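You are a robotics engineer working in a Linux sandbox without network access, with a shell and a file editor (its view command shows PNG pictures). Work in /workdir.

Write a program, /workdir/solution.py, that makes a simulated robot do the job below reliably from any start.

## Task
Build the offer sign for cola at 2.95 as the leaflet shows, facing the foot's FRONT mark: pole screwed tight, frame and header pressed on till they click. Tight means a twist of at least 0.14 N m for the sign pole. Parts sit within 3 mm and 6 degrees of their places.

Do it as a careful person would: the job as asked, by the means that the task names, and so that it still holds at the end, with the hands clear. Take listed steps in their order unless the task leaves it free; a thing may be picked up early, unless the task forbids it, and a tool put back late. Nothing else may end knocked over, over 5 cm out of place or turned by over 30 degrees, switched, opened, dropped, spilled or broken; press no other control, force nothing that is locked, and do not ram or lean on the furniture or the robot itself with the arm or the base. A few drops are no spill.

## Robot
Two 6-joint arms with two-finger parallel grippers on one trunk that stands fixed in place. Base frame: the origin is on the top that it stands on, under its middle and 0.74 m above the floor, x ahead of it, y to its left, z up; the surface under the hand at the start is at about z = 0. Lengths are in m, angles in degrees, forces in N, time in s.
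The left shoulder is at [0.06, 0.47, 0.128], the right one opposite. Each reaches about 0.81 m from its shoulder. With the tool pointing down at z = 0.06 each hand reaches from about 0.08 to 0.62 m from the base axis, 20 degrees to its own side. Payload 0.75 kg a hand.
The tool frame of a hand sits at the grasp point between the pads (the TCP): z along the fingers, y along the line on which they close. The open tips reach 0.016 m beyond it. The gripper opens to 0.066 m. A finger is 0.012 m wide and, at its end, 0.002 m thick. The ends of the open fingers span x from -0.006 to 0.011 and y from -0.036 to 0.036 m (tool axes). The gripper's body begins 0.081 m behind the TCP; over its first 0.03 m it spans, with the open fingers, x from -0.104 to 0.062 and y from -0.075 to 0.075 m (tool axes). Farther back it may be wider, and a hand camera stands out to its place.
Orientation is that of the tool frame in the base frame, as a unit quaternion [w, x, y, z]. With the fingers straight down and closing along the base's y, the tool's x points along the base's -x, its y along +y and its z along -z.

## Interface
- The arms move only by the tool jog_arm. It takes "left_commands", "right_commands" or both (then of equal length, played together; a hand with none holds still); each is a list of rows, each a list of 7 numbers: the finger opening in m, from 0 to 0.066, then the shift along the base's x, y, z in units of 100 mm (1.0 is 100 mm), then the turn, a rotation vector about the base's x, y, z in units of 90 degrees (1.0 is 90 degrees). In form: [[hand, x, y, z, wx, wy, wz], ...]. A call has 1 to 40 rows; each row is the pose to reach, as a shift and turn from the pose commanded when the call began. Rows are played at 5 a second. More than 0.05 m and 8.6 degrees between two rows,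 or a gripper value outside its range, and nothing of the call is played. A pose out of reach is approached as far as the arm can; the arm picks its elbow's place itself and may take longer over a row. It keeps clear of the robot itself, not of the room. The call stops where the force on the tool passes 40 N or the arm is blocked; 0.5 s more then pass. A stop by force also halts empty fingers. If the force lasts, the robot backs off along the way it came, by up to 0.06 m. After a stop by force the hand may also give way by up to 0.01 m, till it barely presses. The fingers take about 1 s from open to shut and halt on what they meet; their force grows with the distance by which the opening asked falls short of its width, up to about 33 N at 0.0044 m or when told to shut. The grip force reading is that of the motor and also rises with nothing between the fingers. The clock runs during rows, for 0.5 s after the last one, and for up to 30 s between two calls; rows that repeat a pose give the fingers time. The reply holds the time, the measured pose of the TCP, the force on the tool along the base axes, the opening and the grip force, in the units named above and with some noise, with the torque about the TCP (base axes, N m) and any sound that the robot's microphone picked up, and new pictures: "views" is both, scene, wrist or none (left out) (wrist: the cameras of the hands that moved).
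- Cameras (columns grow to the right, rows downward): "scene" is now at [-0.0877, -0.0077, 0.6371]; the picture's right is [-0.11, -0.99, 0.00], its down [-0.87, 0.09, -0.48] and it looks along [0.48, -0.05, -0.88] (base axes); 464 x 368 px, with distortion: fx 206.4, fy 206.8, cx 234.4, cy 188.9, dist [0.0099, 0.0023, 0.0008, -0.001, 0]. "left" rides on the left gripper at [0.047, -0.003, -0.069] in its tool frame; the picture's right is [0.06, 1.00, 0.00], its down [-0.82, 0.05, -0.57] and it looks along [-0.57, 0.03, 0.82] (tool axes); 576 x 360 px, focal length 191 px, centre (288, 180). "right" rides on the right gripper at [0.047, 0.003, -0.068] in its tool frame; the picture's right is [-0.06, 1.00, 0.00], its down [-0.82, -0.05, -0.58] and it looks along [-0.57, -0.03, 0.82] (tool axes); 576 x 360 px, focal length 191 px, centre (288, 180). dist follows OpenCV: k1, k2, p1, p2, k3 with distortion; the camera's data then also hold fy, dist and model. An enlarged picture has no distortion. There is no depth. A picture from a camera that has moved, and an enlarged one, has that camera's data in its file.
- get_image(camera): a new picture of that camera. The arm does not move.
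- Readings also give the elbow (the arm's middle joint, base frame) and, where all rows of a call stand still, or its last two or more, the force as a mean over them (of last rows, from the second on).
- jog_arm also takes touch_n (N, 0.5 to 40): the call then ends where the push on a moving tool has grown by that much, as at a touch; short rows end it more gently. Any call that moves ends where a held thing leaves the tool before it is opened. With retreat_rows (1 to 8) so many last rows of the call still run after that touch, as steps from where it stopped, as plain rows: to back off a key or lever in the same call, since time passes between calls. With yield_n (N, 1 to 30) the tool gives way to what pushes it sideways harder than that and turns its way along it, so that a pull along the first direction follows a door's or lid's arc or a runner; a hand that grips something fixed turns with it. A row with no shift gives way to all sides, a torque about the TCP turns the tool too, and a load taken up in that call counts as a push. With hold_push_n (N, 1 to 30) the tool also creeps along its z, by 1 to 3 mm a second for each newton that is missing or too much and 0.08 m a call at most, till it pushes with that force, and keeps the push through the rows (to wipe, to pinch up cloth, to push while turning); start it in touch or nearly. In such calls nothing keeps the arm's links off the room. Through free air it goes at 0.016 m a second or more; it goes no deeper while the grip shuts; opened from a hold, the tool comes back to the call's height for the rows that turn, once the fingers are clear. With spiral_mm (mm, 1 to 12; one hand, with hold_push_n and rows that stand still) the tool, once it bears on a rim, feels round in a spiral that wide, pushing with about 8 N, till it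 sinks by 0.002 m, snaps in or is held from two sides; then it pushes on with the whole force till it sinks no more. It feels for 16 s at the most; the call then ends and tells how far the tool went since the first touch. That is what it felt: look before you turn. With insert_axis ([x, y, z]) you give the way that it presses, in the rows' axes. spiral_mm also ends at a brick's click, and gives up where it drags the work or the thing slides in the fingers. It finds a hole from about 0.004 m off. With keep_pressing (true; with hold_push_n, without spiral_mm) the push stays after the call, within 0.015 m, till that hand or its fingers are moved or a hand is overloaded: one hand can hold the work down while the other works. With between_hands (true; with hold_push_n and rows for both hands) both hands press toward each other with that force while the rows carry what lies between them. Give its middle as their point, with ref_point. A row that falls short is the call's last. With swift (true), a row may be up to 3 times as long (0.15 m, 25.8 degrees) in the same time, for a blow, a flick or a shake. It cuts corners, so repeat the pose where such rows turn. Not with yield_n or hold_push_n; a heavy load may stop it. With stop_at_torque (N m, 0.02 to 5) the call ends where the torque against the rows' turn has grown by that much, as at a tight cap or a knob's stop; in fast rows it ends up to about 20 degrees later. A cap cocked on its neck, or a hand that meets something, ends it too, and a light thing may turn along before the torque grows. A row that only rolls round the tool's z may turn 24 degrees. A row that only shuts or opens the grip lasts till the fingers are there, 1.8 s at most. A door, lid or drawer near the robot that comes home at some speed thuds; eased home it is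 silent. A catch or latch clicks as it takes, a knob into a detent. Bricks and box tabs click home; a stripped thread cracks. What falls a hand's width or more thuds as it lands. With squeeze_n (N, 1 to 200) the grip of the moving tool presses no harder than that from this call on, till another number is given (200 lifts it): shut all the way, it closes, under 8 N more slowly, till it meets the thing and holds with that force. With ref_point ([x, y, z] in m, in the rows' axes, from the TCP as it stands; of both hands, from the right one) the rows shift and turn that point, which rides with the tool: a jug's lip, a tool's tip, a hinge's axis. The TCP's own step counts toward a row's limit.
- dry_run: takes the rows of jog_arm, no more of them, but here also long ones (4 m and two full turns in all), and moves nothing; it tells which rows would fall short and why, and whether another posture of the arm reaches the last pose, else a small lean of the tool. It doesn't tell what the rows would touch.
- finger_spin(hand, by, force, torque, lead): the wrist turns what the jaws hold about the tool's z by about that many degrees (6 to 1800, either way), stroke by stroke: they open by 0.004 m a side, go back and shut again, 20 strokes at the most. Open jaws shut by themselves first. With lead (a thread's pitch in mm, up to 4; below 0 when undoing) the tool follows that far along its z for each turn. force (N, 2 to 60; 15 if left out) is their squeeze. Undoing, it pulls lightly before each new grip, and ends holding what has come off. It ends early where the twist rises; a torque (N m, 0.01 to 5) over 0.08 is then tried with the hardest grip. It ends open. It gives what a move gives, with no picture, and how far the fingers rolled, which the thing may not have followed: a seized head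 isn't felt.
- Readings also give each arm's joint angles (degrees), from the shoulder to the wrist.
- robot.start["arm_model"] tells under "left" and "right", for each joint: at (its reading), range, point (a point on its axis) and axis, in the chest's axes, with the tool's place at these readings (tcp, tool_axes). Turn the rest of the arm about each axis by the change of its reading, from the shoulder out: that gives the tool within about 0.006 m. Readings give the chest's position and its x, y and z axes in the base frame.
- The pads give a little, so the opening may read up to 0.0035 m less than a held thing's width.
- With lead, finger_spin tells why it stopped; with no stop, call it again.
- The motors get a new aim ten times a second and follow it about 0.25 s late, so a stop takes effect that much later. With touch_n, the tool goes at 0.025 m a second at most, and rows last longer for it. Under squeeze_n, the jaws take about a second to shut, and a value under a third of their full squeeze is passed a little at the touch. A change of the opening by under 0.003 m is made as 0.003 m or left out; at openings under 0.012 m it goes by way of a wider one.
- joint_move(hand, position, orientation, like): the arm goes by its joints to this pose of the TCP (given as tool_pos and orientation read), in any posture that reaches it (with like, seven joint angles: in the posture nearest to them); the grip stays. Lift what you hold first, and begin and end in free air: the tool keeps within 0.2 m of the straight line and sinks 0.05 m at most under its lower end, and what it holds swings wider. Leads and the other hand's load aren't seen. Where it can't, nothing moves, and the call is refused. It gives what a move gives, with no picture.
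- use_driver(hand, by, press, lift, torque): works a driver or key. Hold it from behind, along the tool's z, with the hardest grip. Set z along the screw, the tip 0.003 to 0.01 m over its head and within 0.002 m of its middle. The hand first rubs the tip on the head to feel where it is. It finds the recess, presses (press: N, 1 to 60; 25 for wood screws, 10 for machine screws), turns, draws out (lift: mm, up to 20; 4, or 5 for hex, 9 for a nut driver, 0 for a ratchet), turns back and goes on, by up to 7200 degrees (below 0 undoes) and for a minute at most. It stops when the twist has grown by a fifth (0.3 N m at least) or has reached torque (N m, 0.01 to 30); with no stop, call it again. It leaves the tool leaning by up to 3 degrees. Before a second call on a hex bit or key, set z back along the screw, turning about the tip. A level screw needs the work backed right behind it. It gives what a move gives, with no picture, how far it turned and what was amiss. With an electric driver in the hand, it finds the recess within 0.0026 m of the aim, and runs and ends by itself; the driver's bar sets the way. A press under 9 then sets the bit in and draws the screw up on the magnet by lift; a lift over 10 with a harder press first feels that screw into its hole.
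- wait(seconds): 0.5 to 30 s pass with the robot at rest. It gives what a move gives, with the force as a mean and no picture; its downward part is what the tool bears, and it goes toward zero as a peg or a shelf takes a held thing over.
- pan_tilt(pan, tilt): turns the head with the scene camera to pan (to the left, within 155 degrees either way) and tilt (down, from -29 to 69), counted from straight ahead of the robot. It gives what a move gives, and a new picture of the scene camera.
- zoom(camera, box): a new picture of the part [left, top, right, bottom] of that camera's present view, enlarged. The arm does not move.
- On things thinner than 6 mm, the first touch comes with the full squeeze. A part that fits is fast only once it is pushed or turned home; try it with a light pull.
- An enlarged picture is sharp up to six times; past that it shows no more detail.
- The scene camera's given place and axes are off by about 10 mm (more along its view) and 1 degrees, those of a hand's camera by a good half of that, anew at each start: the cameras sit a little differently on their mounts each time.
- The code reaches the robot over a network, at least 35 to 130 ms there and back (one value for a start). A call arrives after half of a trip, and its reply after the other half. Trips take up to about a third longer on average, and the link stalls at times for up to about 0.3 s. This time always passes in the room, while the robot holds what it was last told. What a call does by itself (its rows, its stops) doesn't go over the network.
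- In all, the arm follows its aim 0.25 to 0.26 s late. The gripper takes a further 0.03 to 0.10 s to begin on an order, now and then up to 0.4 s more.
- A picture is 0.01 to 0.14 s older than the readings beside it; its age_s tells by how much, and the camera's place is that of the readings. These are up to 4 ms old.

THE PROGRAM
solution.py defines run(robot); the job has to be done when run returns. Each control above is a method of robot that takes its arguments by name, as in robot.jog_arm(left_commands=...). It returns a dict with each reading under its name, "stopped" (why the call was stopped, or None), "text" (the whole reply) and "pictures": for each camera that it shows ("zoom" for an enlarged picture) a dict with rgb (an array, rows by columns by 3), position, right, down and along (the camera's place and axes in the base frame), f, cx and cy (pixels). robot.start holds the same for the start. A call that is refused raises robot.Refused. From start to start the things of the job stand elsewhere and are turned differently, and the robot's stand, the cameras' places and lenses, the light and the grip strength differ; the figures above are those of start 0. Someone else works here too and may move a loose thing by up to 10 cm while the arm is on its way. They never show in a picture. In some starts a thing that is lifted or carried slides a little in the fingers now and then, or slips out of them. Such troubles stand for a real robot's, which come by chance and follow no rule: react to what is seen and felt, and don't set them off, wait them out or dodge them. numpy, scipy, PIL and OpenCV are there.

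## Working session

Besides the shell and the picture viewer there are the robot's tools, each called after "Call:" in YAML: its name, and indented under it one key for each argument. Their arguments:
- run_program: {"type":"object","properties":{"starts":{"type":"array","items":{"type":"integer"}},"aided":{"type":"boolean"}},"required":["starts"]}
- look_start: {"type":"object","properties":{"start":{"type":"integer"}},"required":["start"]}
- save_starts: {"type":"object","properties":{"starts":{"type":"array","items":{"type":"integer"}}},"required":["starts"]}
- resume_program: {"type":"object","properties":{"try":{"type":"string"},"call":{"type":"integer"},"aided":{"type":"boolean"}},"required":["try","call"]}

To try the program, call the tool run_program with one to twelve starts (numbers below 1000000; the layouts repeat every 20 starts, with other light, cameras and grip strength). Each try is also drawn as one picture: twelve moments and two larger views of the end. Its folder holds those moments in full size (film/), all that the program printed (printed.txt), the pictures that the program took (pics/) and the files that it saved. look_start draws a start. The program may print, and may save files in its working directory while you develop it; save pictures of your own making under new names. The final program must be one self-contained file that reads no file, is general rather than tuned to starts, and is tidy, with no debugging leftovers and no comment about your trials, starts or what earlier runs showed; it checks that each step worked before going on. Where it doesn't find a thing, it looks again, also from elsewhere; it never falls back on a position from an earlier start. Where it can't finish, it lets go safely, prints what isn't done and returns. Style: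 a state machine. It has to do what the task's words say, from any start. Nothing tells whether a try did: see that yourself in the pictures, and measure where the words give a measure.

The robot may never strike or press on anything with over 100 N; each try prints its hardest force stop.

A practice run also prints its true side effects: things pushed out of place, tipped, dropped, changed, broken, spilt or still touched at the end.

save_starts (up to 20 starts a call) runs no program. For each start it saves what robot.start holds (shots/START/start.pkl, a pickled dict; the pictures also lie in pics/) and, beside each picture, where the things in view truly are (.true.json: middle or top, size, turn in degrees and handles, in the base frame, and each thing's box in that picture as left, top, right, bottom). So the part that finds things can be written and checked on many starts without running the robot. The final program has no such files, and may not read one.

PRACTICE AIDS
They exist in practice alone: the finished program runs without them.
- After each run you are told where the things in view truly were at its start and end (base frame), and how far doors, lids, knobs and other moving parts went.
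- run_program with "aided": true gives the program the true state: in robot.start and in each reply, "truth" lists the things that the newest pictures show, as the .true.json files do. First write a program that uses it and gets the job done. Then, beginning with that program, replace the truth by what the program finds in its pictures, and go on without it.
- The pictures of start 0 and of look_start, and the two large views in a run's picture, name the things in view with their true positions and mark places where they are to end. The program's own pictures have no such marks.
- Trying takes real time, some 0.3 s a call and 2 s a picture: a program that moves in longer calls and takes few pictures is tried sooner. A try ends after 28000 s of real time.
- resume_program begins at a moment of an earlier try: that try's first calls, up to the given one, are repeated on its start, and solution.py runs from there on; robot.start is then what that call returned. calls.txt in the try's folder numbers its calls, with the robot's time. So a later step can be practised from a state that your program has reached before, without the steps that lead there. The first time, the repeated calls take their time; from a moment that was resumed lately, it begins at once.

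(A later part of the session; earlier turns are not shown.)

```bash
cd /workdir && cat src/g_cell.py src/h_survey.py
```

```text
# ---------------------------------------------------------------- moving and looking

RUN_UP = np.array([1, -1.5, -1.5, 1.5, 1.5, 3]) * DEG
FRICTION = np.array([0.25, 0.65, 0.65, 0.15, 0.3, 0.4]) * DEG
STIFFNESS = np.array([250, 280, 185, 45, 45, 10])
PARKED = {"left": at(340, 470, 260, DOWN), "right": at(340, -470, 260, DOWN)}
NEAR = spread(40, 40, 40, 20, 20, 20)
SLIP = spread(7, 0.1, 7, 0.3, 10, 0.3)
LEAN = spread(1, 1, 1, 4, 2, 1)
PAD = at(2, 0, 8)
LEAST_QUALITY = {"foot": 0.65, "holder": 0.45, "pole": 0.35}


def edge_on(T, eye):
    return abs(unit(T[:3, 3] - eye) @ T[:3, 1]) < 0.25


def blur(name, shape, T, eye):
    """The errors that a fit is prone to: along the line of sight, and in the plane of a flat part that is seen edge on."""
    errors = [np.r_[0.005 * (apply(T, shape.corners.mean(0)) - eye), 0, 0, 0]]
    if name in (*TILES, "frame", "header") and edge_on(T, eye):
        shift, angle = (12 * MM, 20 * DEG) if name in TILES else (2 * MM, 1.5 * DEG)
        errors += [np.r_[shift * T[:3, 0], 0, 0, 0], np.r_[shift * T[:3, 2], 0, 0, 0], np.r_[0, 0, 0, angle * T[:3, 1]]]
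    return np.transpose(errors) @ errors


class Trouble(Exception):
    """A step did not work."""


class Cell:
    """The robot's controls in terms of true poses."""

    def __init__(self, robot):
        self.robot, self.world, self.readings = robot, World(), dict(robot.start)
        self.lens = dict(robot.start["pictures"])
        self.command = {hand: self.reading(hand) for hand in HANDS}
        self.lead = {hand: np.array([0.3, -0.9, 0.5, 0, -1, 0.6]) * DEG for hand in HANDS}
        self.drag = {hand: np.zeros(6) for hand in HANDS}
        self.opening, self.grasp, self.clicked = {hand: 0.066 for hand in HANDS}, {}, False
        self.nominal = {hand: inv(self.reading(hand)) @ read_camera(self.lens[hand]) for hand in HANDS}
        self.nominal["scene"] = read_camera(self.lens["scene"])
        self.take(robot.start)

    def reading(self, hand):
        w, x, y, z = self.readings[hand + "_orientation"]
        return pose(self.readings[hand + "_tool_pos"], Rotation.from_quat([x, y, z, w]).as_matrix())

    def width(self, hand):
        return self.readings[hand + "_width"]

    def take(self, reply):
        self.readings.update(reply)
        self.clicked |= "snap" in reply.get("text", "")
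        for hand in HANDS:
            if hand + "_tool_pos" in reply:
                self.world.joints[hand] = joints_for(hand, self.reading(hand))
        return reply

    def call(self, control, **arguments):
        return self.take(getattr(self.robot, control)(**arguments))

    def posture(self, hand):
        return self.world.joints[hand] + self.world.x[self.world.zero[hand]]

    def aims(self, hand, joints):
        """The commands that take the joints truly through these angles, against their sag and friction."""
        commands = []
        for before, q in zip([self.posture(hand), *joints], joints):
            self.drag[hand] = np.clip(self.drag[hand] + q - before, -FRICTION, FRICTION)
            commands.append(tool_at(hand, q - self.world.x[self.world.zero[hand]] + self.lead[hand] + self.drag[hand]))
        return commands

    def play(self, hand, poses, **options):
        """Commands these poses, one a row."""
        for first in range(0, len(poses), 40):
            part = poses[first:first + 40]
            rows = [[self.opening[hand], *map(float, offset(T, self.command[hand]) / np.repeat([0.1, np.pi / 2], 3))] for T in part]
            before = self.world.joints[hand]
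            reply = self.call("jog_arm", **{hand + "_commands": rows}, **options)
            self.world.loosen(hand, np.abs(self.world.joints[hand] - before).max() + 2 * DEG)
            self.command[hand] = self.reading(hand) if reply["stopped"] else part[-1]
            if "out of reach" in reply["text"] and not reply["stopped"]:
                self.command_anew(hand)
                raise Trouble(f"the {hand} arm fell short")
            if reply["stopped"]:
                break
        return reply

    def command_anew(self, hand):
        """After a row that fell short, the commanded pose is unknown: this sets it to a known one."""
        T = self.command[hand] = at(z=10) @ self.reading(hand)
        x, y, z, w = map(float, Rotation.from_matrix(T[:3, :3]).as_quat())
        self.call("joint_move", hand=hand, position=T[:3, 3].tolist(), orientation=[w, x, y, z], like=self.readings[hand + "_joint angles"])

    def follow(self, hand, poses, shift, angle=4 * DEG, **options):
        """Passes through poses at a pace of so many metres and radians a row, starting and ending softly."""
        poses = [self.command[hand], *poses]
        steps = np.array([offset(B, A) for A, B in zip(poses, poses[1:])])
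        cost = np.maximum(np.linalg.norm(steps[:, :3], axis=1) / shift, np.linalg.norm(steps[:, 3:], axis=1) / angle)
        cost = np.r_[0, np.cumsum(cost + 1e-9)]
        pace = np.ones(int(cost[-1]) + 2)
        pace[[0, -1]] = 0.5
        rows = []
        for c in np.cumsum(pace) / pace.sum() * cost[-1]:
            i = min(np.searchsorted(cost, c) - 1, len(steps) - 1)
            rows.append(moved(poses[i], steps[i] * (c - cost[i]) / (cost[i + 1] - cost[i])))
        return self.play(hand, rows, **options)

    def go(self, hand, joints, shift, angle=4 * DEG):
        if self.follow(hand, self.aims(hand, joints), shift, angle)["stopped"]:
            raise Trouble(f"the {hand} arm was stopped")

    def line(self, hand, T, pace=0.012):
        self.go(hand, [joints_for(hand, T)], pace)

    def travel(self, hand, T):
        """Takes the tool to a pose by a free path."""
        space = self.space(hand)
        routes = (space.path(self.posture(hand), joints_for(hand, T), margin) for margin in (0.025, 0.025, 0.015))
        route = next((route for route in routes if route is not None), None)
        if route is None:
            raise Trouble(f"the {hand} arm has no free way")
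        pace = 0.7 if self.world.carried(hand) else 1
        self.go(hand, np.vstack([space.sweep(a, b) for a, b in zip(route, route[1:])]), 0.04 * pace, 7.5 * DEG * pace)
        self.correct(hand, T, 0.8)

    def correct(self, hand, T, gain):
        """Learns the joints' sag from how the tool, in free air, has missed the pose that it went to."""
        self.lead[hand] = np.clip(self.lead[hand] + gain * (joints_for(hand, T) - self.posture(hand)), -5 * DEG, 5 * DEG)

    def park(self, hand):
        if not self.is_at(hand, PARKED[hand], NEAR):
            self.travel(hand, PARKED[hand])

    def withdraw(self, hand):
        """Leaves whatever the hand is near, lifting a load and drawing empty fingers back, and parks it."""
        T = self.world.place(hand)
        away = at(z=50) @ T if self.world.carried(hand) else T @ at(z=-50)
        if not self.is_at(hand, PARKED[hand], NEAR) and ease(joints_for(hand, away)) > 0:
            self.line(hand, away)
        self.park(hand)

    def is_at(self, hand, T, tolerance, point=np.eye(4)):
        """Whether a point of the tool is within the tolerance, in its own axes, of where this pose puts it."""
        return (np.abs(offset(inv(T @ point) @ self.world.place(hand) @ point, np.eye(4))) <= tolerance).all()

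    def arrive(self, hand, T, way, tolerance, point=np.eye(4)):
        """Comes to a pose through a free one.

        Each try runs up from the same side, so that the joints' friction repeats and can be allowed for.
        """
        goal, free = joints_for(hand, T), joints_for(hand, way)
        if ease(goal) < -3:
            raise Trouble(f"the {hand} arm does not reach")
        for attempt in range(7):
            self.go(hand, [free, free + RUN_UP, free, goal], 0.012, 2 * DEG)
            if self.is_at(hand, T, tolerance, point):
                return
            if attempt > 1 and not self.is_at(hand, T, 10 * tolerance, point):
                raise Trouble(f"the {hand} arm is held back")
            self.correct(hand, T, 0.4 if attempt > 1 or self.is_at(hand, T, 3 * tolerance, point) else 0.9)

    def push(self, hand, T, force):
        """Commands a pose and so much beyond it as the soft joints need to push there with this force."""
        q = joints_for(hand, T)
        slope = (tool_at(hand, q + 1e-6 * np.eye(6))[:, :3, 3] - T[:3, 3]) / 1e-6
        return self.follow(hand, self.aims(hand, [q + slope @ force / STIFFNESS]), 0.003)

    def roll(self, hand, angle, step, **options):
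        """Rolls the tool about its z, so many degrees a row. Tells whether it was stopped."""
        start, count = self.command[hand], int(abs(angle) / step) + 1
        poses = [start @ at(R=rz(angle * (i + 1) / count)) for i in range(count)]
        rows = int(160 / step)
        return any(self.play(hand, poses[i:i + rows], **options)["stopped"] for i in range(0, count, rows))

    def grip(self, hand, opening, **options):
        self.opening[hand] = float(opening)
        self.play(hand, [self.command[hand]] * 2, **options)
        return self.width(hand)

    def holds(self, hand):
        width = self.grasp[hand].width
        return max(width - 0.005, 0.001) < self.width(hand) < width + 0.003

    def arm(self, hand):
        return arm_boxes(hand, self.posture(hand), self.width(hand))

    def solids(self, without=()):
        """The fixtures and the things that stand about."""
        world = self.world
        return FIXTURES + [(world.place(name), thing.shape.hull) for name, thing in world.things.items()
                           if len(thing.shape.hull) and not {*without, *HANDS} & {*world.lineage(name)}]

    def space(self, hand):
        """The room that an arm has with what it carries."""
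        world, other = self.world, OTHER[hand]
        load = [apply(world.relative(name), skin(SHAPES[name].hull, 0.012)) for name in world.carried(hand)]
        solids = self.solids() + self.arm(other) + [(world.place(name), SHAPES[name].hull) for name in world.carried(other)]
        return Space(hand, np.vstack([hand_points(self.width(hand)), *load]), solids)

    def turn_head(self, pan):
        self.lens["scene"] = self.call("pan_tilt", pan=pan, tilt=60)["pictures"]["scene"]
        self.nominal["scene"] = read_camera(self.lens["scene"])

    def picture(self, camera, points, margin):
        """An enlarged picture that holds these points; None where they are out of view."""
        lens = self.lens[camera]
        height, width = lens["rgb"].shape[:2]
        Q = apply(inv(self.world.camera(camera, self.nominal[camera])), points)
        Q = Q[Q[:, 2] > 0.02]
        if not len(Q):
            return None
        uv, border = Q[:, :2] / Q[:, 2:] * lens["f"] + [lens["cx"], lens["cy"]], margin * lens["f"] / Q[:, 2:]
        size = np.array([width, height])
        lo, hi = np.maximum((uv - border).min(0), 0), np.minimum((uv + border).max(0), size)
        if (hi <= lo).any():
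            return None
        half = size / 2 * np.clip(((hi - lo) / size).max(), 1 / 6, 0.99)
        middle = np.clip((lo + hi) / 2, half, size - half)
        return self.call("zoom", camera=camera, box=[*map(float, middle - half), *map(float, middle + half)])["pictures"]["zoom"]

    def view(self, camera, picture, name, alone=False):
        """A picture for finding a thing in, knowing what blocks the sight (alone: but for what rides on it)."""
        world = self.world
        blockers = [(thing.shape, world.place(other)) for other, thing in world.things.items()
                    if len(thing.shape.hull) and other != name and not (alone and name in world.lineage(other))]
        blockers += [(Shape(np.c_[boxes.reshape(-1, 6) / MM, np.zeros(len(boxes))]), T)
                     for hand in HANDS if hand != camera for T, boxes in self.arm(hand)]
        view = View(picture, world.camera(camera, self.nominal[camera]), blockers)
        if camera in HANDS and name in SHAPES:
            for side, shadow in itertools.product((-1, 1), FINGER_SHADOWS):
                if name in world.riders(camera):
                    blockers.append((Convex((shadow + [0, self.grasp[camera].width / 2 + MM, 0]) * [1, side, 1]), world.place(camera)))
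                else:
                    view.cover(apply(world.place(camera), (shadow + [0, self.width(camera) / 2, 0]) * [1, side, 1]))
        return view

    def sight(self, camera, names, detail=None):
        """Looks at things in a picture of them all, and in one of some points of detail. Gives those that it finds."""
        world = self.world
        self.call("wait", seconds=0.5)
        doubt = max(np.diag(world.expect(name, camera, self.nominal[camera])[1])[:3].max() for name in names)
        corners = np.vstack([apply(world.place(name), world.things[name].shape.corners) for name in names])
        pictures = [self.picture(camera, points, 3 * np.sqrt(doubt) + 4 * MM) for points in (corners, detail) if points is not None]
        pictures = [picture for picture in pictures if picture is not None]
        return [name for name in names if pictures and
                self.absorb(camera, name, [self.view(camera, picture, name) for picture in pictures], LEAST_QUALITY.get(name, 0.5))]

    def shifts(self, name, eye):
        """Where a part may have got to unnoticed: a pose on its parent, the spread round it, and the quality that proves it."""
        thing = self.world.things[name]
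        if thing.parent == "holder":
            return [(thing.reference, LEAN, 0.6)]
        if name not in SHAPES or thing.parent not in HANDS or (name in TILES and edge_on(self.world.place(name), eye)):
            return []
        twists = () if edge_on(self.world.place(name), eye) else (-20, 20, -40, 40, -60, 60)
        return [(thing.reference, SLIP, 0)] + [(PAD @ at(R=ry(twist)) @ inv(PAD) @ thing.reference, SLIP, 0.7) for twist in twists]

    def absorb(self, camera, name, views, least):
        """Fits a thing to views of it and, if it is there, learns from them."""
        world, thing, eye = self.world, self.world.things[name], views[0].T[:3, 3]

        def attempt(reference, slack):
            thing.reference = reference
            J, covariance = world.expect(name, camera, self.nominal[camera])
            covariance += J[:, thing.index] * slack ** 2 @ J[:, thing.index].T
            return locate(views, thing.shape, world.place(name), covariance), J, covariance, reference, slack

        best = attempt(thing.reference, 0)
        for reference, slack, proof in self.shifts(name, eye):
            if best[0].quality < 0.8:
                other = attempt(reference, slack)
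                best = other if other[0].quality > max(best[0].quality + 0.1, least, proof) else best
        fit, J, covariance, thing.reference, slack = best
        if fit.quality >= least:
            world.doubt(name, slack)
            world.learn(name, J, covariance, fit, blur(name, thing.shape, fit.T, eye))
        return fit.quality >= least

    def find_fingers(self, hand):
        """Learns where the hand's camera sits from its view of the fingertips."""
        self.world.put(hand + " fingers", fingers(self.width(hand)), hand, np.eye(4), spread(0.3, 0.2, 0.3, 0.3, 0.3, 0.2))
        return bool(self.sight(hand, [hand + " fingers"]))


# ---------------------------------------------------------------- finding things on the table

AREA = np.array([(x, y, 0) for x in (0.02, 0.55) for y in (-0.5, 0.47)])
HAND_LOOKOUTS = ((230, 180, 270, 20), (200, 180, 240, 0), (300, 180, 260, 60), (280, 300, 270, 20))
WIDE_PLACES = ((-40, 55), (40, 55))
NARROW_PLACES = ((-52, 0), (0, 0), (52, 0), (-30, -55), (30, -55))

# How a thing looks from afar: the ways it can rest, the step of the headings to try, its colour
# (as shares of the table's; None where only its contours show), and its area in m^2.
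Looks = namedtuple("Looks", "rests step colour area")
LOOKS = {
    "foot": Looks([np.eye(3)], 180, lambda r, g, b: (r < 0.5) & (b < 0.5) & (r < 1.3 * b), 0.016),
    "holder": Looks([np.eye(3)], 45, lambda r, g, b: (r > 1.45 * b) & (g > 1.1 * b) & (g < 2.2 * b), 0.018),
    "frame": Looks([np.eye(3), rx(98.4), rx(-97.8)], 180, lambda r, g, b: (r > 1.8 * g) & (g < 1.5 * b), 0.012),
    "header": Looks([np.eye(3), rx(90), rx(180)], 180, lambda r, g, b: (g > 2 * b) & (r > 2 * b), 0.006),
    "pole": Looks([np.eye(3), ry(94.6)], 30, None, 0.003),
    **{name: Looks([rx(90), rx(-90)], 30, None, 0.003) for name in TILES},
}


def resting(shape, R):
    """The pose in which a shape, so turned, rests on the table round the origin."""
    points = shape.ridges(2 * MM)[0] @ R.T
    middle = (points.min(0) + points.max(0)) / 2
    return pose([-middle[0], -middle[1], -min(points[:, 2].min(), 0) if R[2, 2] > 0.99 else -points[:, 2].min()], R)


def patches(view, looks):
    """The patches of a view with about a thing's colour and size: their middles and headings, the likeliest first."""
    if looks.colour:
        found = looks.colour(*np.moveaxis(view.image / np.median(view.image[view.mask > 0], axis=0), 2, 0))
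    else:
        grey, known = view.image.mean(2), view.mask.astype(np.float32)
        ground = cv2.GaussianBlur(grey * known, (0, 0), 3) / (cv2.GaussianBlur(known, (0, 0), 3) + 1e-6)
        busy = cv2.GaussianBlur(np.abs(grey - ground) * known, (0, 0), 1.5) > 0.022 * np.median(grey)
        disc = cv2.getStructuringElement(cv2.MORPH_ELLIPSE, (9, 9))
        found = cv2.morphologyEx(cv2.morphologyEx(busy * view.mask, cv2.MORPH_CLOSE, disc[2:-2, 2:-2]), cv2.MORPH_OPEN, disc) > 0
    count, labels = cv2.connectedComponents(cv2.morphologyEx(found * view.mask, cv2.MORPH_CLOSE, np.ones((3, 3))))
    result = []
    for label_ in range(1, count):
        points = view.ground(np.argwhere(labels == label_)[:, ::-1], 0.015)
        middle, sight = points.mean(0), points.mean(0) - view.T[:3, 3]
        share = len(points) * (sight @ view.T[:3, 2]) ** 3 / (view.f ** 2 * abs(sight[2])) / looks.area
        if 0.2 < share < 3 and min(np.linalg.norm(middle - SHOULDER[hand]) for hand in HANDS) < 0.7 and middle[0] > -0.15:
            along = np.linalg.eigh(np.cov(points[:, :2].T))[1][:, 1]
            result.append((abs(np.log(share)), middle * [1, 1, 0], np.arctan2(along[1], along[0]) / DEG % 180 - 180))
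    return [patch[1:] for patch in sorted(result, key=lambda patch: patch[0])]


def wide_tiles(view, holder):
    """How purple (above 0) or green (below) the two wide places of the holder look."""
    faces = [[(x + dx, y - 2, z) for dx in range(-28, 29, 8) for z in (55, 62, 69)] for x, y in WIDE_PLACES]
    uv = view.project(apply(holder, np.array(faces) * MM))[0].astype(np.float32)
    r, g, b = np.moveaxis(cv2.remap(view.image, uv, None, cv2.INTER_LINEAR, borderMode=cv2.BORDER_REPLICATE) + 1, 2, 0)
    return np.median(np.where(g > r, r - g, np.maximum(b - g, 0)) / (r + g + b), axis=1)


def evidence(view, name, fit):
    """How well a fitted pose explains the picture. The holder's way round shows in the colours of its wide tiles."""
    return fit.quality + (2 * np.minimum(np.abs(wide_tiles(view, fit.T)), 0.1).sum() if name == "holder" else 0)


class Survey:
    """Finds things anew, wherever they lie."""

    def __init__(self, cell):
        self.cell, self.world = cell, cell.world

    def lookouts(self):
        """Takes up one point of view after the other and gives its camera."""
        for hand in HANDS:
            self.cell.park(hand)
        if 25 < np.median(self.cell.lens["scene"]["rgb"]) < 235:
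            yield "scene"
            for pan in (25, -25, 0):
                self.cell.turn_head(pan)
                yield "scene"
        for hand, side in zip(HANDS, (1, -1)):
            if not self.world.carried(hand):
                self.cell.grip(hand, 0.066)
                for x, y, z, tilt in HAND_LOOKOUTS:
                    self.cell.travel(hand, at(x, side * y, z, ry(-tilt) @ DOWN))
                    yield hand
                self.cell.park(hand)

    def find(self, name):
        search = {"leaflet": self.find_leaflet, "tiles": self.read_tiles}.get(name, lambda camera: self.find_part(camera, name))
        return any(search(camera) for camera in self.lookouts())

    def find_leaflet(self, camera):
        view = self.cell.view(camera, self.cell.picture(camera, np.vstack([AREA, AREA + [0.2, 0, 0.3]]), 0), "leaflet")
        design = SHAPES["leaflet"].prints[0]
        best = np.array([450, 0, -90])
        for reach, count in (((250, 450, 30), 30000), ((20, 20, 8), 2000), ((6, 6, 3), 2000)):
            tries = best + RANDOM.uniform(-1, 1, (count, 3)) * reach
            scores = np.concatenate([view.likeness(design, [at(x, y, 0, rz(yaw)) for x, y, yaw in part])
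                                     for part in np.split(tries, count // 2000)])
            best = tries[scores.argmax()]
        if scores.max() > 0.6:
            self.world.put("leaflet", SHAPES["leaflet"], None, at(*best[:2], 0, rz(best[2])), spread(10, 10, 1, 1, 1, 2))
        return scores.max() > 0.6

    def overview(self, camera, name):
        """A view of the whole work area in which the robot and the other known things are left out."""
        view = self.cell.view(camera, self.cell.picture(camera, AREA, 0), name, alone=True)
        arms = [solid for hand in HANDS if hand != camera for solid in self.cell.arm(hand)]
        for T, boxes in self.cell.solids(without=[name]) + arms:
            for box in boxes + np.array([-4, 4]) * MM:
                corners = apply(T, list(itertools.product(*box)))
                if view.project(corners)[1].min() > 0.05:
                    view.cover(corners)
        return view

    def find_part(self, camera, name):
        return self.examine(camera, name, patches(self.overview(camera, name), LOOKS[name])[:4])

    def confirm(self, camera, name):
        """Takes a closer look at a thing on the table, with an open mind as to which way round it is."""
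        T = max((self.world.place(name) @ inv(resting(SHAPES[name], R)) for R in LOOKS[name].rests), key=lambda T: T[2, 2])
        return self.examine(camera, name, [(T[:3, 3] * [1, 1, 0], yaw_of(T))])

    def examine(self, camera, name, places):
        """Tries each way that a thing can rest at each place (middle, heading), and keeps the one that fits.

        The way round in which it was last seen counts for a little more.
        """
        cell, world, shape, looks = self.cell, self.world, SHAPES[name], LOOKS[name]
        size, former = np.ptp(shape.corners, axis=0).max(), world.things.get(name)
        sigma, best = spread(0.1 * size / MM, 0.1 * size / MM, 0.3, 0.3, 0.3, min(0.4 * looks.step, 12)), (0,)
        for middle, heading in places:
            picture = cell.picture(camera, middle[None] + [0, 0, 0.02], size / 2 + 0.035)
            if picture is None or best[0] > 0.8:
                continue
            view = cell.view(camera, picture, name, alone=True)
            for R in looks.rests:
                for yaw in [0] if name in ("pole", "header") and abs(R[2, 2]) > 0.99 else range(0, 360, looks.step):
                    world.put(name, shape, None, pose(middle, rz(heading + yaw)) @ resting(shape, R), sigma)
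                    fit = locate([view], shape, world.place(name), world.expect(name, camera, cell.nominal[camera])[1])
                    as_before = former is not None and np.linalg.norm(offset(fit.T, former.reference)[3:]) < 30 * DEG
                    best = max(best, (evidence(view, name, fit) + 0.08 * as_before, fit.T, R, view), key=lambda option: option[0])
        if best[0] < LEAST_QUALITY.get(name, 0.5) + 0.05:
            world.things.pop(name, None)
            world.things.update({name: former} if former else {})
            return False
        _, T, R, view = best
        T = T @ inv(resting(shape, R))
        world.put(name, shape, None, pose([*T[:2, 3], 0], rz(yaw_of(T))) @ resting(shape, R), sigma)
        cell.absorb(camera, name, [view], 0)
        return True

    def read_tiles(self, camera):
        """Tells which tile stands in which place of the holder."""
        cell, world = self.cell, self.world
        if not self.confirm(camera, "holder"):
            return False
        holder = world.place("holder")
        view = cell.view(camera, cell.picture(camera, apply(holder, SHAPES["holder"].corners * [1, 1, 3.5]), 0.01), "holder")
        shifts = list(itertools.product(range(-4, 5), range(-8, 9)))
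        scores = np.array([[view.likeness(SHAPES[name].prints[0], [holder @ at(x + dx, y, 10 + dz) for dx, dz in shifts]).max()
                            for x, y in NARROW_PLACES] for name in NUMBERS])
        order = max(itertools.permutations(range(5)), key=lambda order: scores[range(5), order].sum())
        purple = wide_tiles(view, holder)
        if scores[range(5), order].min() < 0.6 or np.ptp(purple) < 0.05:
            return False
        places = [WIDE_PLACES[purple.argmax()], WIDE_PLACES[purple.argmin()], *(NARROW_PLACES[i] for i in order)]
        for name, (x, y) in zip(TILES, places):
            world.put(name, SHAPES[name], "holder", at(x, y, 10), spread(0.5, 0.3, 0.3, 1, 0.5, 0.5))
        return True
```

```bash
cd /workdir && cat src/i_plan.py
```

```text
# ---------------------------------------------------------------- grasps and plans

# In the leaflet's order: where each part goes on its parent, how far above that (mm) it begins to
# enter, how far to each side the fit reaches, how far along the parent it keeps aside on its way
# down past posts and neighbours, and whether it has to be pressed till it clicks.
Seat = namedtuple("Seat", "parent T entry reach berth clicks")
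SEATS = {
    "pole": Seat("foot", at(z=22), 9, 18, 0, False),
    "frame": Seat("foot", at(z=80), 12, 30, 0, True),
    "cola": Seat("frame", at(-60.3, 0, 18), 44, 42, 7, False),
    "two": Seat("frame", at(-5.1, 0, 18), 44, 26, 3, False),
    "nine": Seat("frame", at(39.1, 0, 18), 44, 26, 0, False),
    "five": Seat("frame", at(77.3, 0, 18), 44, 26, -3.5, False),
    "header": Seat("frame", at(z=77), 8, 106, 0, True),
}
TILTS = (0, -15, 15, -30, 30, -45, 45)

# The tool's pose in the part's frame, the part's width there, the opening with which
# the fingers come round it, and whether it can be mounted so.
Grasp = namedtuple("Grasp", "T width opening cost mounts")
Step = namedtuple("Step", "state hand grasp T")


def pinches(points, closing, pointing, tilts, width, cost=0.0, mounts=False, spare=20):
    """Grasps with the pads' middle at these points (mm), each way round and tilted about the closing line."""
    return [Grasp(at(*point, np.c_[np.cross(side * closing, pointing), side * closing, pointing] @ ry(tilt)) @ inv(PAD),
                  width * MM, (width + spare) * MM, cost + (tilt / 50) ** 2, mounts)
            for point in points for side in (1, -1) for tilt in tilts]


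def tile_grasps(half):
    edge = half - 7
    return (pinches([(0, 0, 60)], Y, -Z, TILTS, 4, mounts=True)
            + pinches([(-edge, 0, 59), (edge, 0, 59)], Y, -Z, TILTS, 4, edge / 10, mounts=True)
            + pinches([(edge, 0, 14)], Y, -X, (0, -30, 30), 4, 0.5) + pinches([(-edge, 0, 14)], Y, X, (0, -30, 30), 4, 0.5)
            + [grasp for side in (1, -1) if half < 25
               for grasp in pinches([(0, side * 7, 20)], X, -side * Y, TILTS[:3], 2 * half, 1.0)])


def pole_grasps():
    tilts = (0, -30, 30, -45, 45, -60, 60, -75, 75, -90, 90)
    grasps = [grasp for roll in range(30, 180, 30) for grasp in pinches([(0, 0, 44)], rz(roll) @ Y, -Z, tilts, 22, mounts=True)]
    for spare, cost in ((20, 0), (4, 2)):
        grasps += pinches([(0, 0, 44)], Y, -Z, tilts, 22, cost, True, spare)
        grasps += pinches([(0, 0, 9)], Y, X, TILTS[:3], 29, cost, False, spare) + pinches([(0, 0, 9)], Y, -X, TILTS[:3], 29, cost, False, spare)
    return grasps


GRASPS = {
    "pole": pole_grasps(),
    "frame": (pinches([(0, 0, 14)], Y, -Z, (0, -10, 10), 24, mounts=True)
              + pinches([(-80, 0, 14), (80, 0, 14)], Y, -Z, TILTS, 24, 0.5)
              + pinches([(58.2, 0.2, 52)], Y, -Z, TILTS, 11.6)
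              + pinches([(x, 14.2, 9) for x in (-65, -40, 40, 65)], Z, -Y, TILTS[:3], 18, 1.0)
              + pinches([(x, -7, 9) for x in (-60, 39)], Z, Y, TILTS[:3], 18, 1.0)),
    "header": (pinches([(0, 0, 27)], Y, -Z, TILTS, 16, mounts=True)
               + pinches([(-60, 0, 27), (60, 0, 27)], Y, -Z, TILTS, 16)
               + pinches([(-60, 0, 11), (60, 0, 11)], Y, Z, TILTS, 16)
               + [grasp for side in (1, -1)
                  for grasp in pinches([(x, side * 3.5, 19) for x in (-65, -45, 45, 65)], Z, -side * Y, TILTS[:5], 38, 0.5)]),
    "cola": tile_grasps(33),
    **{name: tile_grasps(16) for name in ("two", "nine", "five")},
}


def rate(cell, hand, poses, opening, solids):
    """The cost of standing at these poses, which grows as the joints' range or the room runs out."""
    q = joints_for(hand, np.array(poses))
    easy = ease(q - cell.world.x[cell.world.zero[hand]]).min()
    if easy < 3:
        return np.inf
    fingertips = Space(hand, finger_points(opening), solids).clearance(q, -MM).min()
    palm = Space(hand, PALM_SKIN, solids).clearance(q).min()
    if fingertips < -4 * MM or palm < 4 * MM:
        return np.inf
    room = np.array([easy / 14, q[:, 2].min() / (90 * DEG), fingertips / 0.01, palm / 0.03])
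    return 3 * (np.maximum(1 - room, 0) ** 2).sum() + 10 * (fingertips < 1.5 * MM)


class Planner:
    """Chooses the hands and grasps by which one part gets to its seat, handing it over where needed."""

    def __init__(self, cell, name):
        self.cell, self.world, self.name = cell, cell.world, name
        self.solids, self.hull = cell.solids(without=[name]), [(np.eye(4), SHAPES[name].hull)]
        self.grasps = [grasp for grasp in GRASPS[name] if gap(apply(grasp.T, PALM_SKIN), self.hull) > 0.003]
        self.rates, self.meetings = {}, {}

    def rate(self, hand, poses, opening):
        key = (hand, opening, (np.round(poses, 4) + 0.0).tobytes())
        if key not in self.rates:
            self.rates[key] = rate(self.cell, hand, poses, opening, self.solids)
        return self.rates[key]

    def pick_cost(self, hand, grasp):
        T = self.world.place(self.name) @ grasp.T
        return self.rate(hand, [T, T @ at(z=-45), T @ at(z=-90), at(z=50) @ T], grasp.opening)

    def mounting(self, hand, grasp):
        """The cost of mounting with this grasp, and the best way round for the part on its parent."""
        seat, options = SEATS[self.name], [(np.inf, None)]
        for yaw in range(0, 360, 30) if self.name == "pole" else [0]:
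            S = seat.T @ at(R=rz(yaw))
            T = self.world.place(seat.parent) @ S @ grasp.T
            costs = self.rate(hand, [T, T @ at(z=-45), at(z=seat.entry + 45) @ T], grasp.opening), self.rate(hand, [T], grasp.width - MM)
            options.append((max(costs), S))
        return min(options, key=lambda option: option[0])

    def meeting(self, giver, first, second):
        """The part's pose at which it can pass from the first grasp to the other hand's second, or None."""
        taker = OTHER[giver]
        tools = {giver: np.array([first.T @ at(z=-back) for back in (0, 25, 50)]),
                 taker: np.array([second.T @ at(z=-back) for back in (0, 45, 90)])}
        for (a, b), (grasp, other) in zip(((giver, taker), (taker, giver)), ((first, second), (second, first))):
            if gap(apply(tools[a], hand_points(grasp.opening)), [(other.T, hand_boxes(other.opening))]).min() < 0.012:
                return None
        wrists = {hand: apply(tools[hand][0], -HAND_LENGTH * Z) for hand in HANDS}
        middle, across = (first.T[:3, 3] + second.T[:3, 3]) / 2, unit(wrists["left"] - wrists["right"])
        ahead = unit(np.cross(across, wrists["left"] - middle + 1e-4))
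        R = rot(RANDOM.uniform(-1, 1, (1500, 3)) * [0.5, 1.2, 0.6]) @ np.array([ahead, across, np.cross(ahead, across)])
        T = np.tile(np.eye(4), (len(R), 1, 1))
        T[:, :3, :3], T[:, :3, 3] = R, RANDOM.uniform((0.2, -0.12, 0.2), (0.42, 0.12, 0.34), (len(R), 3)) - R @ middle
        q = {hand: joints_for(hand, T[:, None] @ tools[hand]) for hand in HANDS}
        easy = np.minimum(*(ease(q[hand]).min(1) for hand in HANDS))
        for i in np.argsort(-easy)[:60]:
            load = apply(T[i], skin(SHAPES[self.name].hull, 0.02))
            if easy[i] > 10 and gap(load, self.solids) > 0.04 and all(
                    Space(hand, hand_points(0.04), self.solids).clearance(q[hand][i]).min() > 0.035 and
                    Space(hand, PALM_SKIN, arm_boxes(OTHER[hand], q[OTHER[hand]][i, 0], 0.04)[1:]).clearance(q[hand][i]).min() > 0.035
                    for hand in HANDS):
                return T[i]
        return None

    def can_meet(self, giver, i, j):
        if (giver, i, j) not in self.meetings:
            self.meetings[giver, i, j] = self.meeting(giver, self.grasps[i], self.grasps[j])
        return self.meetings[giver, i, j] is not None

    def next_step(self):
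        """The first step of the cheapest plan."""
        holder, grasps = self.world.things[self.name].parent, self.grasps
        indices = range(len(grasps))
        if holder in HANDS:
            grasps.append(self.cell.grasp[holder]._replace(T=inv(self.world.relative(self.name))))
            firsts = [(holder, len(grasps) - 1, 0)]
        else:
            firsts = [(hand, i, self.pick_cost(hand, grasps[i])) for hand in HANDS for i in indices]
        lasts = {(hand, i): self.mounting(hand, grasp) for hand in HANDS for i, grasp in enumerate(grasps) if grasp.mounts}
        plans = []
        for hand, i, pick in (first for first in firsts if first[2] < np.inf):
            for (last, k), (mount, _) in lasts.items():
                if hand == last and i == k:
                    chains = [(i,)]
                elif hand != last:
                    chains = [(i, k)] if k in indices else []
                else:
                    chains = [(i, j, k) for j in indices] if k in indices and self.name != "pole" else []
                plans += [(pick + mount + sum(5 + grasps[j].cost for j in chain), hand, chain) for chain in chains if mount < np.inf]
        for _, hand, chain in sorted(plans):
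            if all(self.can_meet(*edge) for edge in zip((hand, OTHER[hand]), chain, chain[1:])):
                if holder not in HANDS:
                    return Step("pick", hand, grasps[chain[0]], None)
                if len(chain) == 1:
                    return Step("mount", hand, grasps[chain[0]], lasts[hand, chain[0]][1])
                return Step("hand_over", OTHER[hand], grasps[chain[1]], self.meetings[hand, chain[0], chain[1]])
        raise Trouble(f"there is no way to bring the {self.name} to its place")


def lookout(cell, hand, target, across):
    """A pose from which a hand looks at a point as nearly as it can along a line, or None."""
    space = cell.space(hand)
    T = np.array([pose(target, rz(heading) @ ry(90 + dip) @ rz(roll)) @ at(z=-back)
                  for heading in range(0, 360, 10) for dip in (20, 35, 50) for roll in (0, 180) for back in (130, 180)])
    q, sights = joints_for(hand, T), apply(T, [[0.047, 0, -0.069]]) - target
    order = np.argsort(np.maximum(30 - ease(q), 0) / 100 - np.abs(unit(sights[:, 0]) @ across))
    clear = (i for i in order if ease(q[i]) > 12 and space.clearance(q[i])[0] > 0.045
             and gap(target + np.linspace(0.45, 1, 10)[:, None] * sights[i], space.solids) > 0.02)
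    return next((T[i] for i in itertools.islice(clear, 0, 30, 5) if space.path(cell.posture(hand), q[i]) is not None), None)


def round_collar(hand, foot, roll):
    """The upright tool pose with the pads round the pole's collar, at this angle of the last joint."""
    q = joints_for(hand, pose(apply(foot, 40 * MM * Z), DOWN))
    return tool_at(hand, np.r_[q[:5], roll * DEG]) @ at(x=-1)


def screwing(cell):
    """The hand that screws the pole best, and the angles of its last joint between which it turns freely."""
    solids, rolls, options = cell.solids(without=["pole"]), range(-150, 151, 30), []
    for hand in HANDS:
        poses = [round_collar(hand, cell.world.place("foot"), roll) for roll in rolls]
        costs = [rate(cell, hand, [T, T @ at(z=-90)], 0.056, solids) for T in poses]
        options += [(max(costs[i:j + 1]) - (j - i), hand, rolls[i], rolls[j]) for i in range(len(rolls)) for j in range(i + 2, len(rolls))]
    if min(options)[0] == np.inf:
        raise Trouble("no hand can turn the pole")
    return min(options)[1:]


def free_place(cell, hand):
    """A tool pose, leaning as now, at which the hand's load is down on a clear part of the table."""
    space, R = cell.space(hand), cell.world.place(hand)[:3, :3]
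    height = 2 * MM - (space.points @ R.T)[:, 2].min()
    for x, y, yaw in RANDOM.uniform((0.1, -0.45, -180), (0.5, 0.45, 180), (300, 3)):
        T = pose((x, y, height), rz(yaw) @ R)
        q = joints_for(hand, np.array([T, at(z=60) @ T]))
        if ease(q).min() > 10 and space.clearance(q, -1).min() > 0.03:
            return T
    raise Trouble("there is no room to set the part down")
```

```bash
cd /workdir && cat src/j_job.py
```

```text
# ---------------------------------------------------------------- the job

SETBACKS = 8
SEARCH = ((0, 0), (0, 0), (0, 1), (0, -1), (1, 0), (-1, 0))
GRIP_SLACK = spread(2.5, 0.3, 3, 0.6, 3, 0.6)
SLIDE = spread(1, 0.05, 1, 0.15, 2, 0.15)
NUDGE = spread(1, 1, 0, 0, 0, 0.7)
ALIGNED = spread(0.6, 0.5, 3, 0.7, 0.7, 0.5)
TIGHT = 0.24


class Missing(Trouble):
    def __init__(self, name):
        super().__init__(f"the {name} is not where it was")
        self.name = name


class Job:
    """The state machine: each state is a method that gives the name of the next one."""

    def __init__(self, robot):
        self.cell = Cell(robot)
        self.world, self.finder = self.cell.world, Survey(self.cell)
        self.todo, self.unknown = list(SEATS), ["leaflet", "foot", "holder", "frame", "header", "tiles", "pole"]
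        self.step, self.watcher, self.setbacks, self.amiss = None, "scene", [], False

    def run(self, state="calibrate"):
        while state != "done":
            try:
                state = getattr(self, state)()
            except (Trouble, self.cell.robot.Refused) as trouble:
                print(f"Setback in {state}: {trouble}.")
                self.setbacks.append(trouble)
                if state in ("give_up", "finish"):
                    state = {"give_up": "finish", "finish": "done"}[state]
                else:
                    state = "recover" if len(self.setbacks) < SETBACKS else "give_up"
        print("Not done: " + ", ".join(self.todo) + "." if self.todo else "The sign is built.")

    @property
    def part(self):
        return self.todo[0]

    @property
    def seat(self):
        return SEATS[self.part]

    # States

    def calibrate(self):
        for hand in HANDS:
            self.cell.find_fingers(hand)
        return "survey"

    def survey(self):
        while self.unknown:
            if not self.finder.find(self.unknown[0]) and self.unknown[0] not in self.world.things:
                raise Trouble(f"no camera shows the {self.unknown[0]}")
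            self.unknown.pop(0)
        return "choose"

    def choose(self):
        if not self.todo:
            return "finish"
        if self.is_on() and self.part == "pole":
            return "screw"
        if self.is_on() and not self.amiss:
            return "check"
        self.step = Planner(self.cell, self.part).next_step()
        if self.step.state != "hand_over":
            self.cell.park(OTHER[self.step.hand])
        return self.step.state

    def pick(self):
        cell, world, name = self.cell, self.world, self.part
        _, hand, grasp, _ = self.step
        planned = world.place(name)
        cell.grip(hand, grasp.opening)
        cell.travel(hand, planned @ grasp.T @ at(z=-90))
        root, stuck = world.lineage(name)[-1], self.is_on() and self.seat.clicks
        if root != name:
            world.doubt(root, 5 * NUDGE)
            self.see(hand, root, name)
        elif not self.finder.confirm(hand, name):
            raise Missing(name)
        if (np.abs(offset(world.place(name), planned)) > spread(30, 30, 30, 15, 15, 15)).any():
            return "choose"
        self.take_hold(hand, grasp)
        if stuck:
            self.step, cell.clicked = self.step._replace(T=self.seat.T), True
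            return "press"
        cell.line(hand, at(z=55) @ world.place(hand))
        self.in_hand(hand)
        return "choose"

    def hand_over(self):
        cell, world = self.cell, self.world
        _, taker, grasp, T = self.step
        giver = OTHER[taker]
        cell.park(taker)
        cell.travel(giver, T @ inv(world.relative(self.part)))
        self.in_hand(giver)
        if self.part in TILES:
            tile = world.place(self.part)
            self.see(self.look_out(taker, apply(tile, 33 * MM * Z), tile[:3, 1]), self.part)
        cell.grip(taker, grasp.opening)
        cell.travel(taker, world.place(self.part) @ grasp.T @ at(z=-90))
        self.see(taker, self.part)
        self.take_hold(taker, grasp)
        self.let_go(giver)
        self.in_hand(taker)
        return "choose"

    def mount(self):
        cell, world, name, seat, hand = self.cell, self.world, self.part, self.seat, self.step.hand
        cell.travel(hand, self.over_seat(seat.entry + 45))
        self.post_watcher()
        world.doubt("foot", 5 * NUDGE)
        self.watch()
        self.come_over_seat(seat.entry + 32, (seat.berth, 0))
        for aside in SEARCH:
            self.line_up(aside)
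            T, cell.clicked = self.over_seat(0, aside), False
            cell.push(hand, at(z=max(seat.entry - 11, 0)) @ T, -6 * seat.clicks * Z)
            self.touched()
            if cell.clicked or self.has_entered():
                return "press"
            cell.line(hand, at(z=seat.entry + 15) @ T)
        raise Trouble(f"the {name} does not enter its place")

    def press(self):
        """Takes the part to the bottom of its seat, presses it home, squares it and lets go."""
        cell, world, name, seat, hand = self.cell, self.world, self.part, self.seat, self.step.hand
        T, square = self.over_seat(0), self.home() @ inv(world.relative(name))
        if not cell.clicked:
            cell.line(hand, T, 0.005)
        for force in range(12, 48, 5) if seat.clicks else [3]:
            if not cell.clicked and cell.readings[hand + "_force"][2] < 35:
                cell.push(hand, T, -force * Z)
        if seat.clicks and not cell.clicked:
            raise Trouble(f"the {name} does not click")
        world.put(name, SHAPES[name], seat.parent, self.step.T, spread(0.5, 0.5, 2, 0.5, 0.5, 1))
        self.touched(3 if self.amiss else 1)
        self.amiss = False
        cell.line(hand, square, 0.005)
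        self.let_go(hand)
        return "choose"

    def screw(self):
        cell, world = self.cell, self.world
        hand, first, last = screwing(cell)
        self.step, self.watcher = self.step._replace(hand=hand, T=at(z=18)), "scene"
        cell.park(OTHER[hand])
        cell.grip(hand, 0.056)
        cell.travel(hand, round_collar(hand, world.place("foot"), first) @ at(z=-90))
        self.see(hand, "foot")
        cell.line(hand, round_collar(hand, world.place("foot"), first) @ at(z=-20))
        turned, snug = 0, False
        while turned < 6 * 360:
            self.see(hand, "foot")
            T = round_collar(hand, world.place("foot"), first)
            cell.arrive(hand, T, T @ at(z=-20), spread(1, 1, 2, 1, 1, 10))
            if cell.grip(hand, 0, squeeze_n=200 if snug else 20) < 0.024:
                raise Missing("pole")
            stopped = cell.roll(hand, 45, 1.5, stop_at_torque=TIGHT) if snug else cell.roll(hand, last - first, 12, stop_at_torque=0.14)
            angle = cell.posture(hand)[5] / DEG - first
            cell.grip(hand, 0.056, squeeze_n=200)
            world.doubt("foot", 2 * NUDGE)
            if snug and stopped:
                world.put("pole", SHAPES["pole"], "foot", self.step.T, spread(0.1, 0.1, 2, 0.2, 0.2, 1))
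                cell.line(hand, T @ at(z=-75))
                return "check"
            cell.roll(hand, -angle, 22)
            turned, snug = turned + max(angle, 45), stopped
        raise Trouble("the pole does not come tight")

    def check(self):
        self.post_watcher()
        self.watch()
        self.amiss = (np.abs(self.misplacement(self.home())) > spread(2.5, 2.5, 2, 4, 4, 4)).any()
        if self.amiss:
            raise Trouble(f"the {self.part} does not sit in its place")
        self.todo.pop(0)
        self.watcher, self.setbacks = "scene", []
        return "choose"

    def recover(self):
        """Backs off, and notes what has to be looked for again."""
        cell, world, trouble = self.cell, self.world, self.setbacks[-1]
        self.watcher = "scene"
        for hand in sorted(HANDS, key=lambda hand: len(world.carried(hand))):
            for name in world.carried(hand):
                if not cell.holds(hand):
                    del world.things[name]
                    self.unknown.append(name)
            if not world.carried(hand) and cell.opening[hand] == 0:
                cell.grip(hand, min(cell.width(hand) + 0.02, 0.066), squeeze_n=200)
            cell.withdraw(hand)
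        if isinstance(trouble, Missing) and trouble.name in world.things:
            root = world.lineage(trouble.name)[-1]
            again = len(self.setbacks) > 1 and str(self.setbacks[-2]) == str(trouble)
            if root == "foot":
                self.touched(10)
            if root in HANDS:
                world.doubt(trouble.name, SLIP)
            else:
                self.unknown.append(trouble.name if again and trouble.name == self.part else root)
        return "survey"

    def give_up(self):
        """Sets down on the table what a hand still holds."""
        cell, world = self.cell, self.world
        for hand in HANDS:
            cell.withdraw(hand)
            for name in world.carried(hand):
                T = free_place(cell, hand)
                cell.travel(hand, at(z=60) @ T)
                cell.line(hand, T, 0.005)
                world.hand_to(name, None, GRIP_SLACK)
                self.let_go(hand)
        return "finish"

    def finish(self):
        for hand in HANDS:
            self.cell.park(hand)
        return "done"

    # Taking and letting go

    def see(self, camera, *names):
        found = self.cell.sight(camera, names)
        for name in names:
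            if name not in found:
                raise Missing(name)

    def feel(self, hand):
        """Checks that the part is still held; it may have slid in the fingers."""
        if not self.cell.holds(hand):
            raise Trouble(f"the {self.part} has left the hand")
        self.world.doubt(self.part, SLIDE)

    def in_hand(self, hand):
        self.feel(hand)
        self.cell.sight(hand, [self.part])

    def take_hold(self, hand, grasp):
        """Brings the fingers round the part, looking at it on the way, and shuts them."""
        cell, world, name = self.cell, self.world, self.part
        tolerance = spread(1.5, 1, 2, 1, 1.5, 1.5)
        cell.line(hand, world.place(name) @ grasp.T @ at(z=-45))
        cell.correct(hand, world.place(name) @ grasp.T @ at(z=-45), 0.5)
        for _ in range(4):
            self.see(hand, name)
            T = world.place(name) @ grasp.T
            if cell.is_at(hand, T @ at(z=-16), 1.3 * tolerance):
                break
            cell.arrive(hand, T @ at(z=-16), T @ at(z=-45), tolerance)
        cell.line(hand, T, 0.005)
        cell.grasp[hand] = grasp
        aside = offset(inv(world.place(hand)) @ T, np.eye(4)) * [1, 0, 1, 0, 1, 0]
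        cell.grip(hand, 0)
        if not cell.holds(hand):
            raise Missing(name)
        world.put(name, SHAPES[name], hand, moved(np.eye(4), aside) @ inv(grasp.T), GRIP_SLACK)

    def let_go(self, hand):
        """Opens the fingers and draws them back till they are clear."""
        cell = self.cell
        cell.grip(hand, cell.grasp[hand].width + 0.02)
        near, far = (self.world.place(hand) @ at(z=-back) for back in (45, 72))
        tight = cell.space(hand).clearance(joints_for(hand, near))[0] < 0.01
        cell.line(hand, far if tight and ease(joints_for(hand, far)) > 0 else near)

    # Bringing a part to its seat

    def look_out(self, hand, target, across):
        """Sets a hand where it sees a point along a line, and gives its camera; else the scene camera stands in."""
        self.cell.grip(hand, 0.066)
        T = lookout(self.cell, hand, target, across)
        if T is None:
            return "scene"
        self.cell.travel(hand, T)
        return hand

    def post_watcher(self):
        """Has the other hand look at the seat from the side."""
        if self.watcher == "scene":
            T, hand = self.world.place(self.seat.parent) @ self.step.T, self.step.hand
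            across = self.world.place(hand)[:3, 1] if self.part == "pole" else T[:3, 1]
            self.watcher = self.look_out(OTHER[hand], apply(T, self.seat.entry * MM * Z), across)

    def watch(self):
        """Looks at the part and at what it goes on, from the working hand and from the side."""
        world, seat, hand = self.world, self.seat, self.step.hand
        if world.carried(hand):
            self.feel(hand)
        names = [*reversed(world.lineage(seat.parent)), self.part]
        zone = np.array(list(itertools.product((-seat.reach, seat.reach), (-10, 10), (seat.entry - 10, seat.entry + 20)))) * MM
        missing = [seat.parent, self.part]
        for camera in dict.fromkeys((hand, self.watcher, "scene")):
            if missing or camera == self.watcher:
                found = self.cell.sight(camera, names, apply(world.place(seat.parent) @ self.step.T, zone))
                missing = [name for name in missing if name not in found or (name in TILES and camera == hand)]
        if missing:
            raise Missing(missing[0])

    def touched(self, hardness=1):
        """The foot may have shifted, and the frame turned on the pole."""
        self.world.doubt("foot", NUDGE)
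        if "frame" in self.world.riders("foot"):
            self.world.doubt("frame", hardness * spread(0, 0, 0, 0, 0, 0.7))

    def is_on(self):
        return self.world.things[self.part].parent == self.seat.parent

    def home(self):
        """Where the part belongs. The header goes by the foot, so that it brings the frame square."""
        parent = self.world.place("foot") @ SEATS["frame"].T if self.part == "header" else self.world.place(self.seat.parent)
        return parent @ self.step.T

    def misplacement(self, T):
        """How far the part is from a pose, in the axes of that pose."""
        return offset(inv(T) @ self.world.place(self.part), np.eye(4))

    def has_entered(self):
        self.watch()
        error = self.misplacement(self.world.place(self.seat.parent) @ self.step.T)
        return error[2] < (self.seat.entry - 5) * MM and np.abs(error[:2]).max() < 3 * MM

    def over_seat(self, height, aside=(0, 0)):
        """The tool's pose at which the held part is so many millimetres over its place and aside."""
        return self.world.place(self.seat.parent) @ at(*aside, height) @ self.step.T @ inv(self.world.relative(self.part))

    def come_over_seat(self, height, aside=(0, 0)):
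        cell, hand = self.cell, self.step.hand
        if rate(cell, hand, [self.over_seat(0)], cell.width(hand), cell.solids()) == np.inf:
            raise Trouble(f"the {self.part} cannot be put in as it is held")
        way = self.over_seat(height + 23, (self.seat.berth, 0))
        cell.arrive(hand, self.over_seat(height, aside), way, ALIGNED, self.world.relative(self.part))

    def line_up(self, aside):
        """Brings the part just over its place, till the cameras agree that it is there."""
        height = self.seat.entry + 7
        self.come_over_seat(height, aside)
        for _ in range(4):
            self.watch()
            near = self.cell.is_at(self.step.hand, self.over_seat(height, aside), 3 * ALIGNED, self.world.relative(self.part))
            self.come_over_seat(height, aside)
            if near:
                break


def run(robot):
    Job(robot).run()
```

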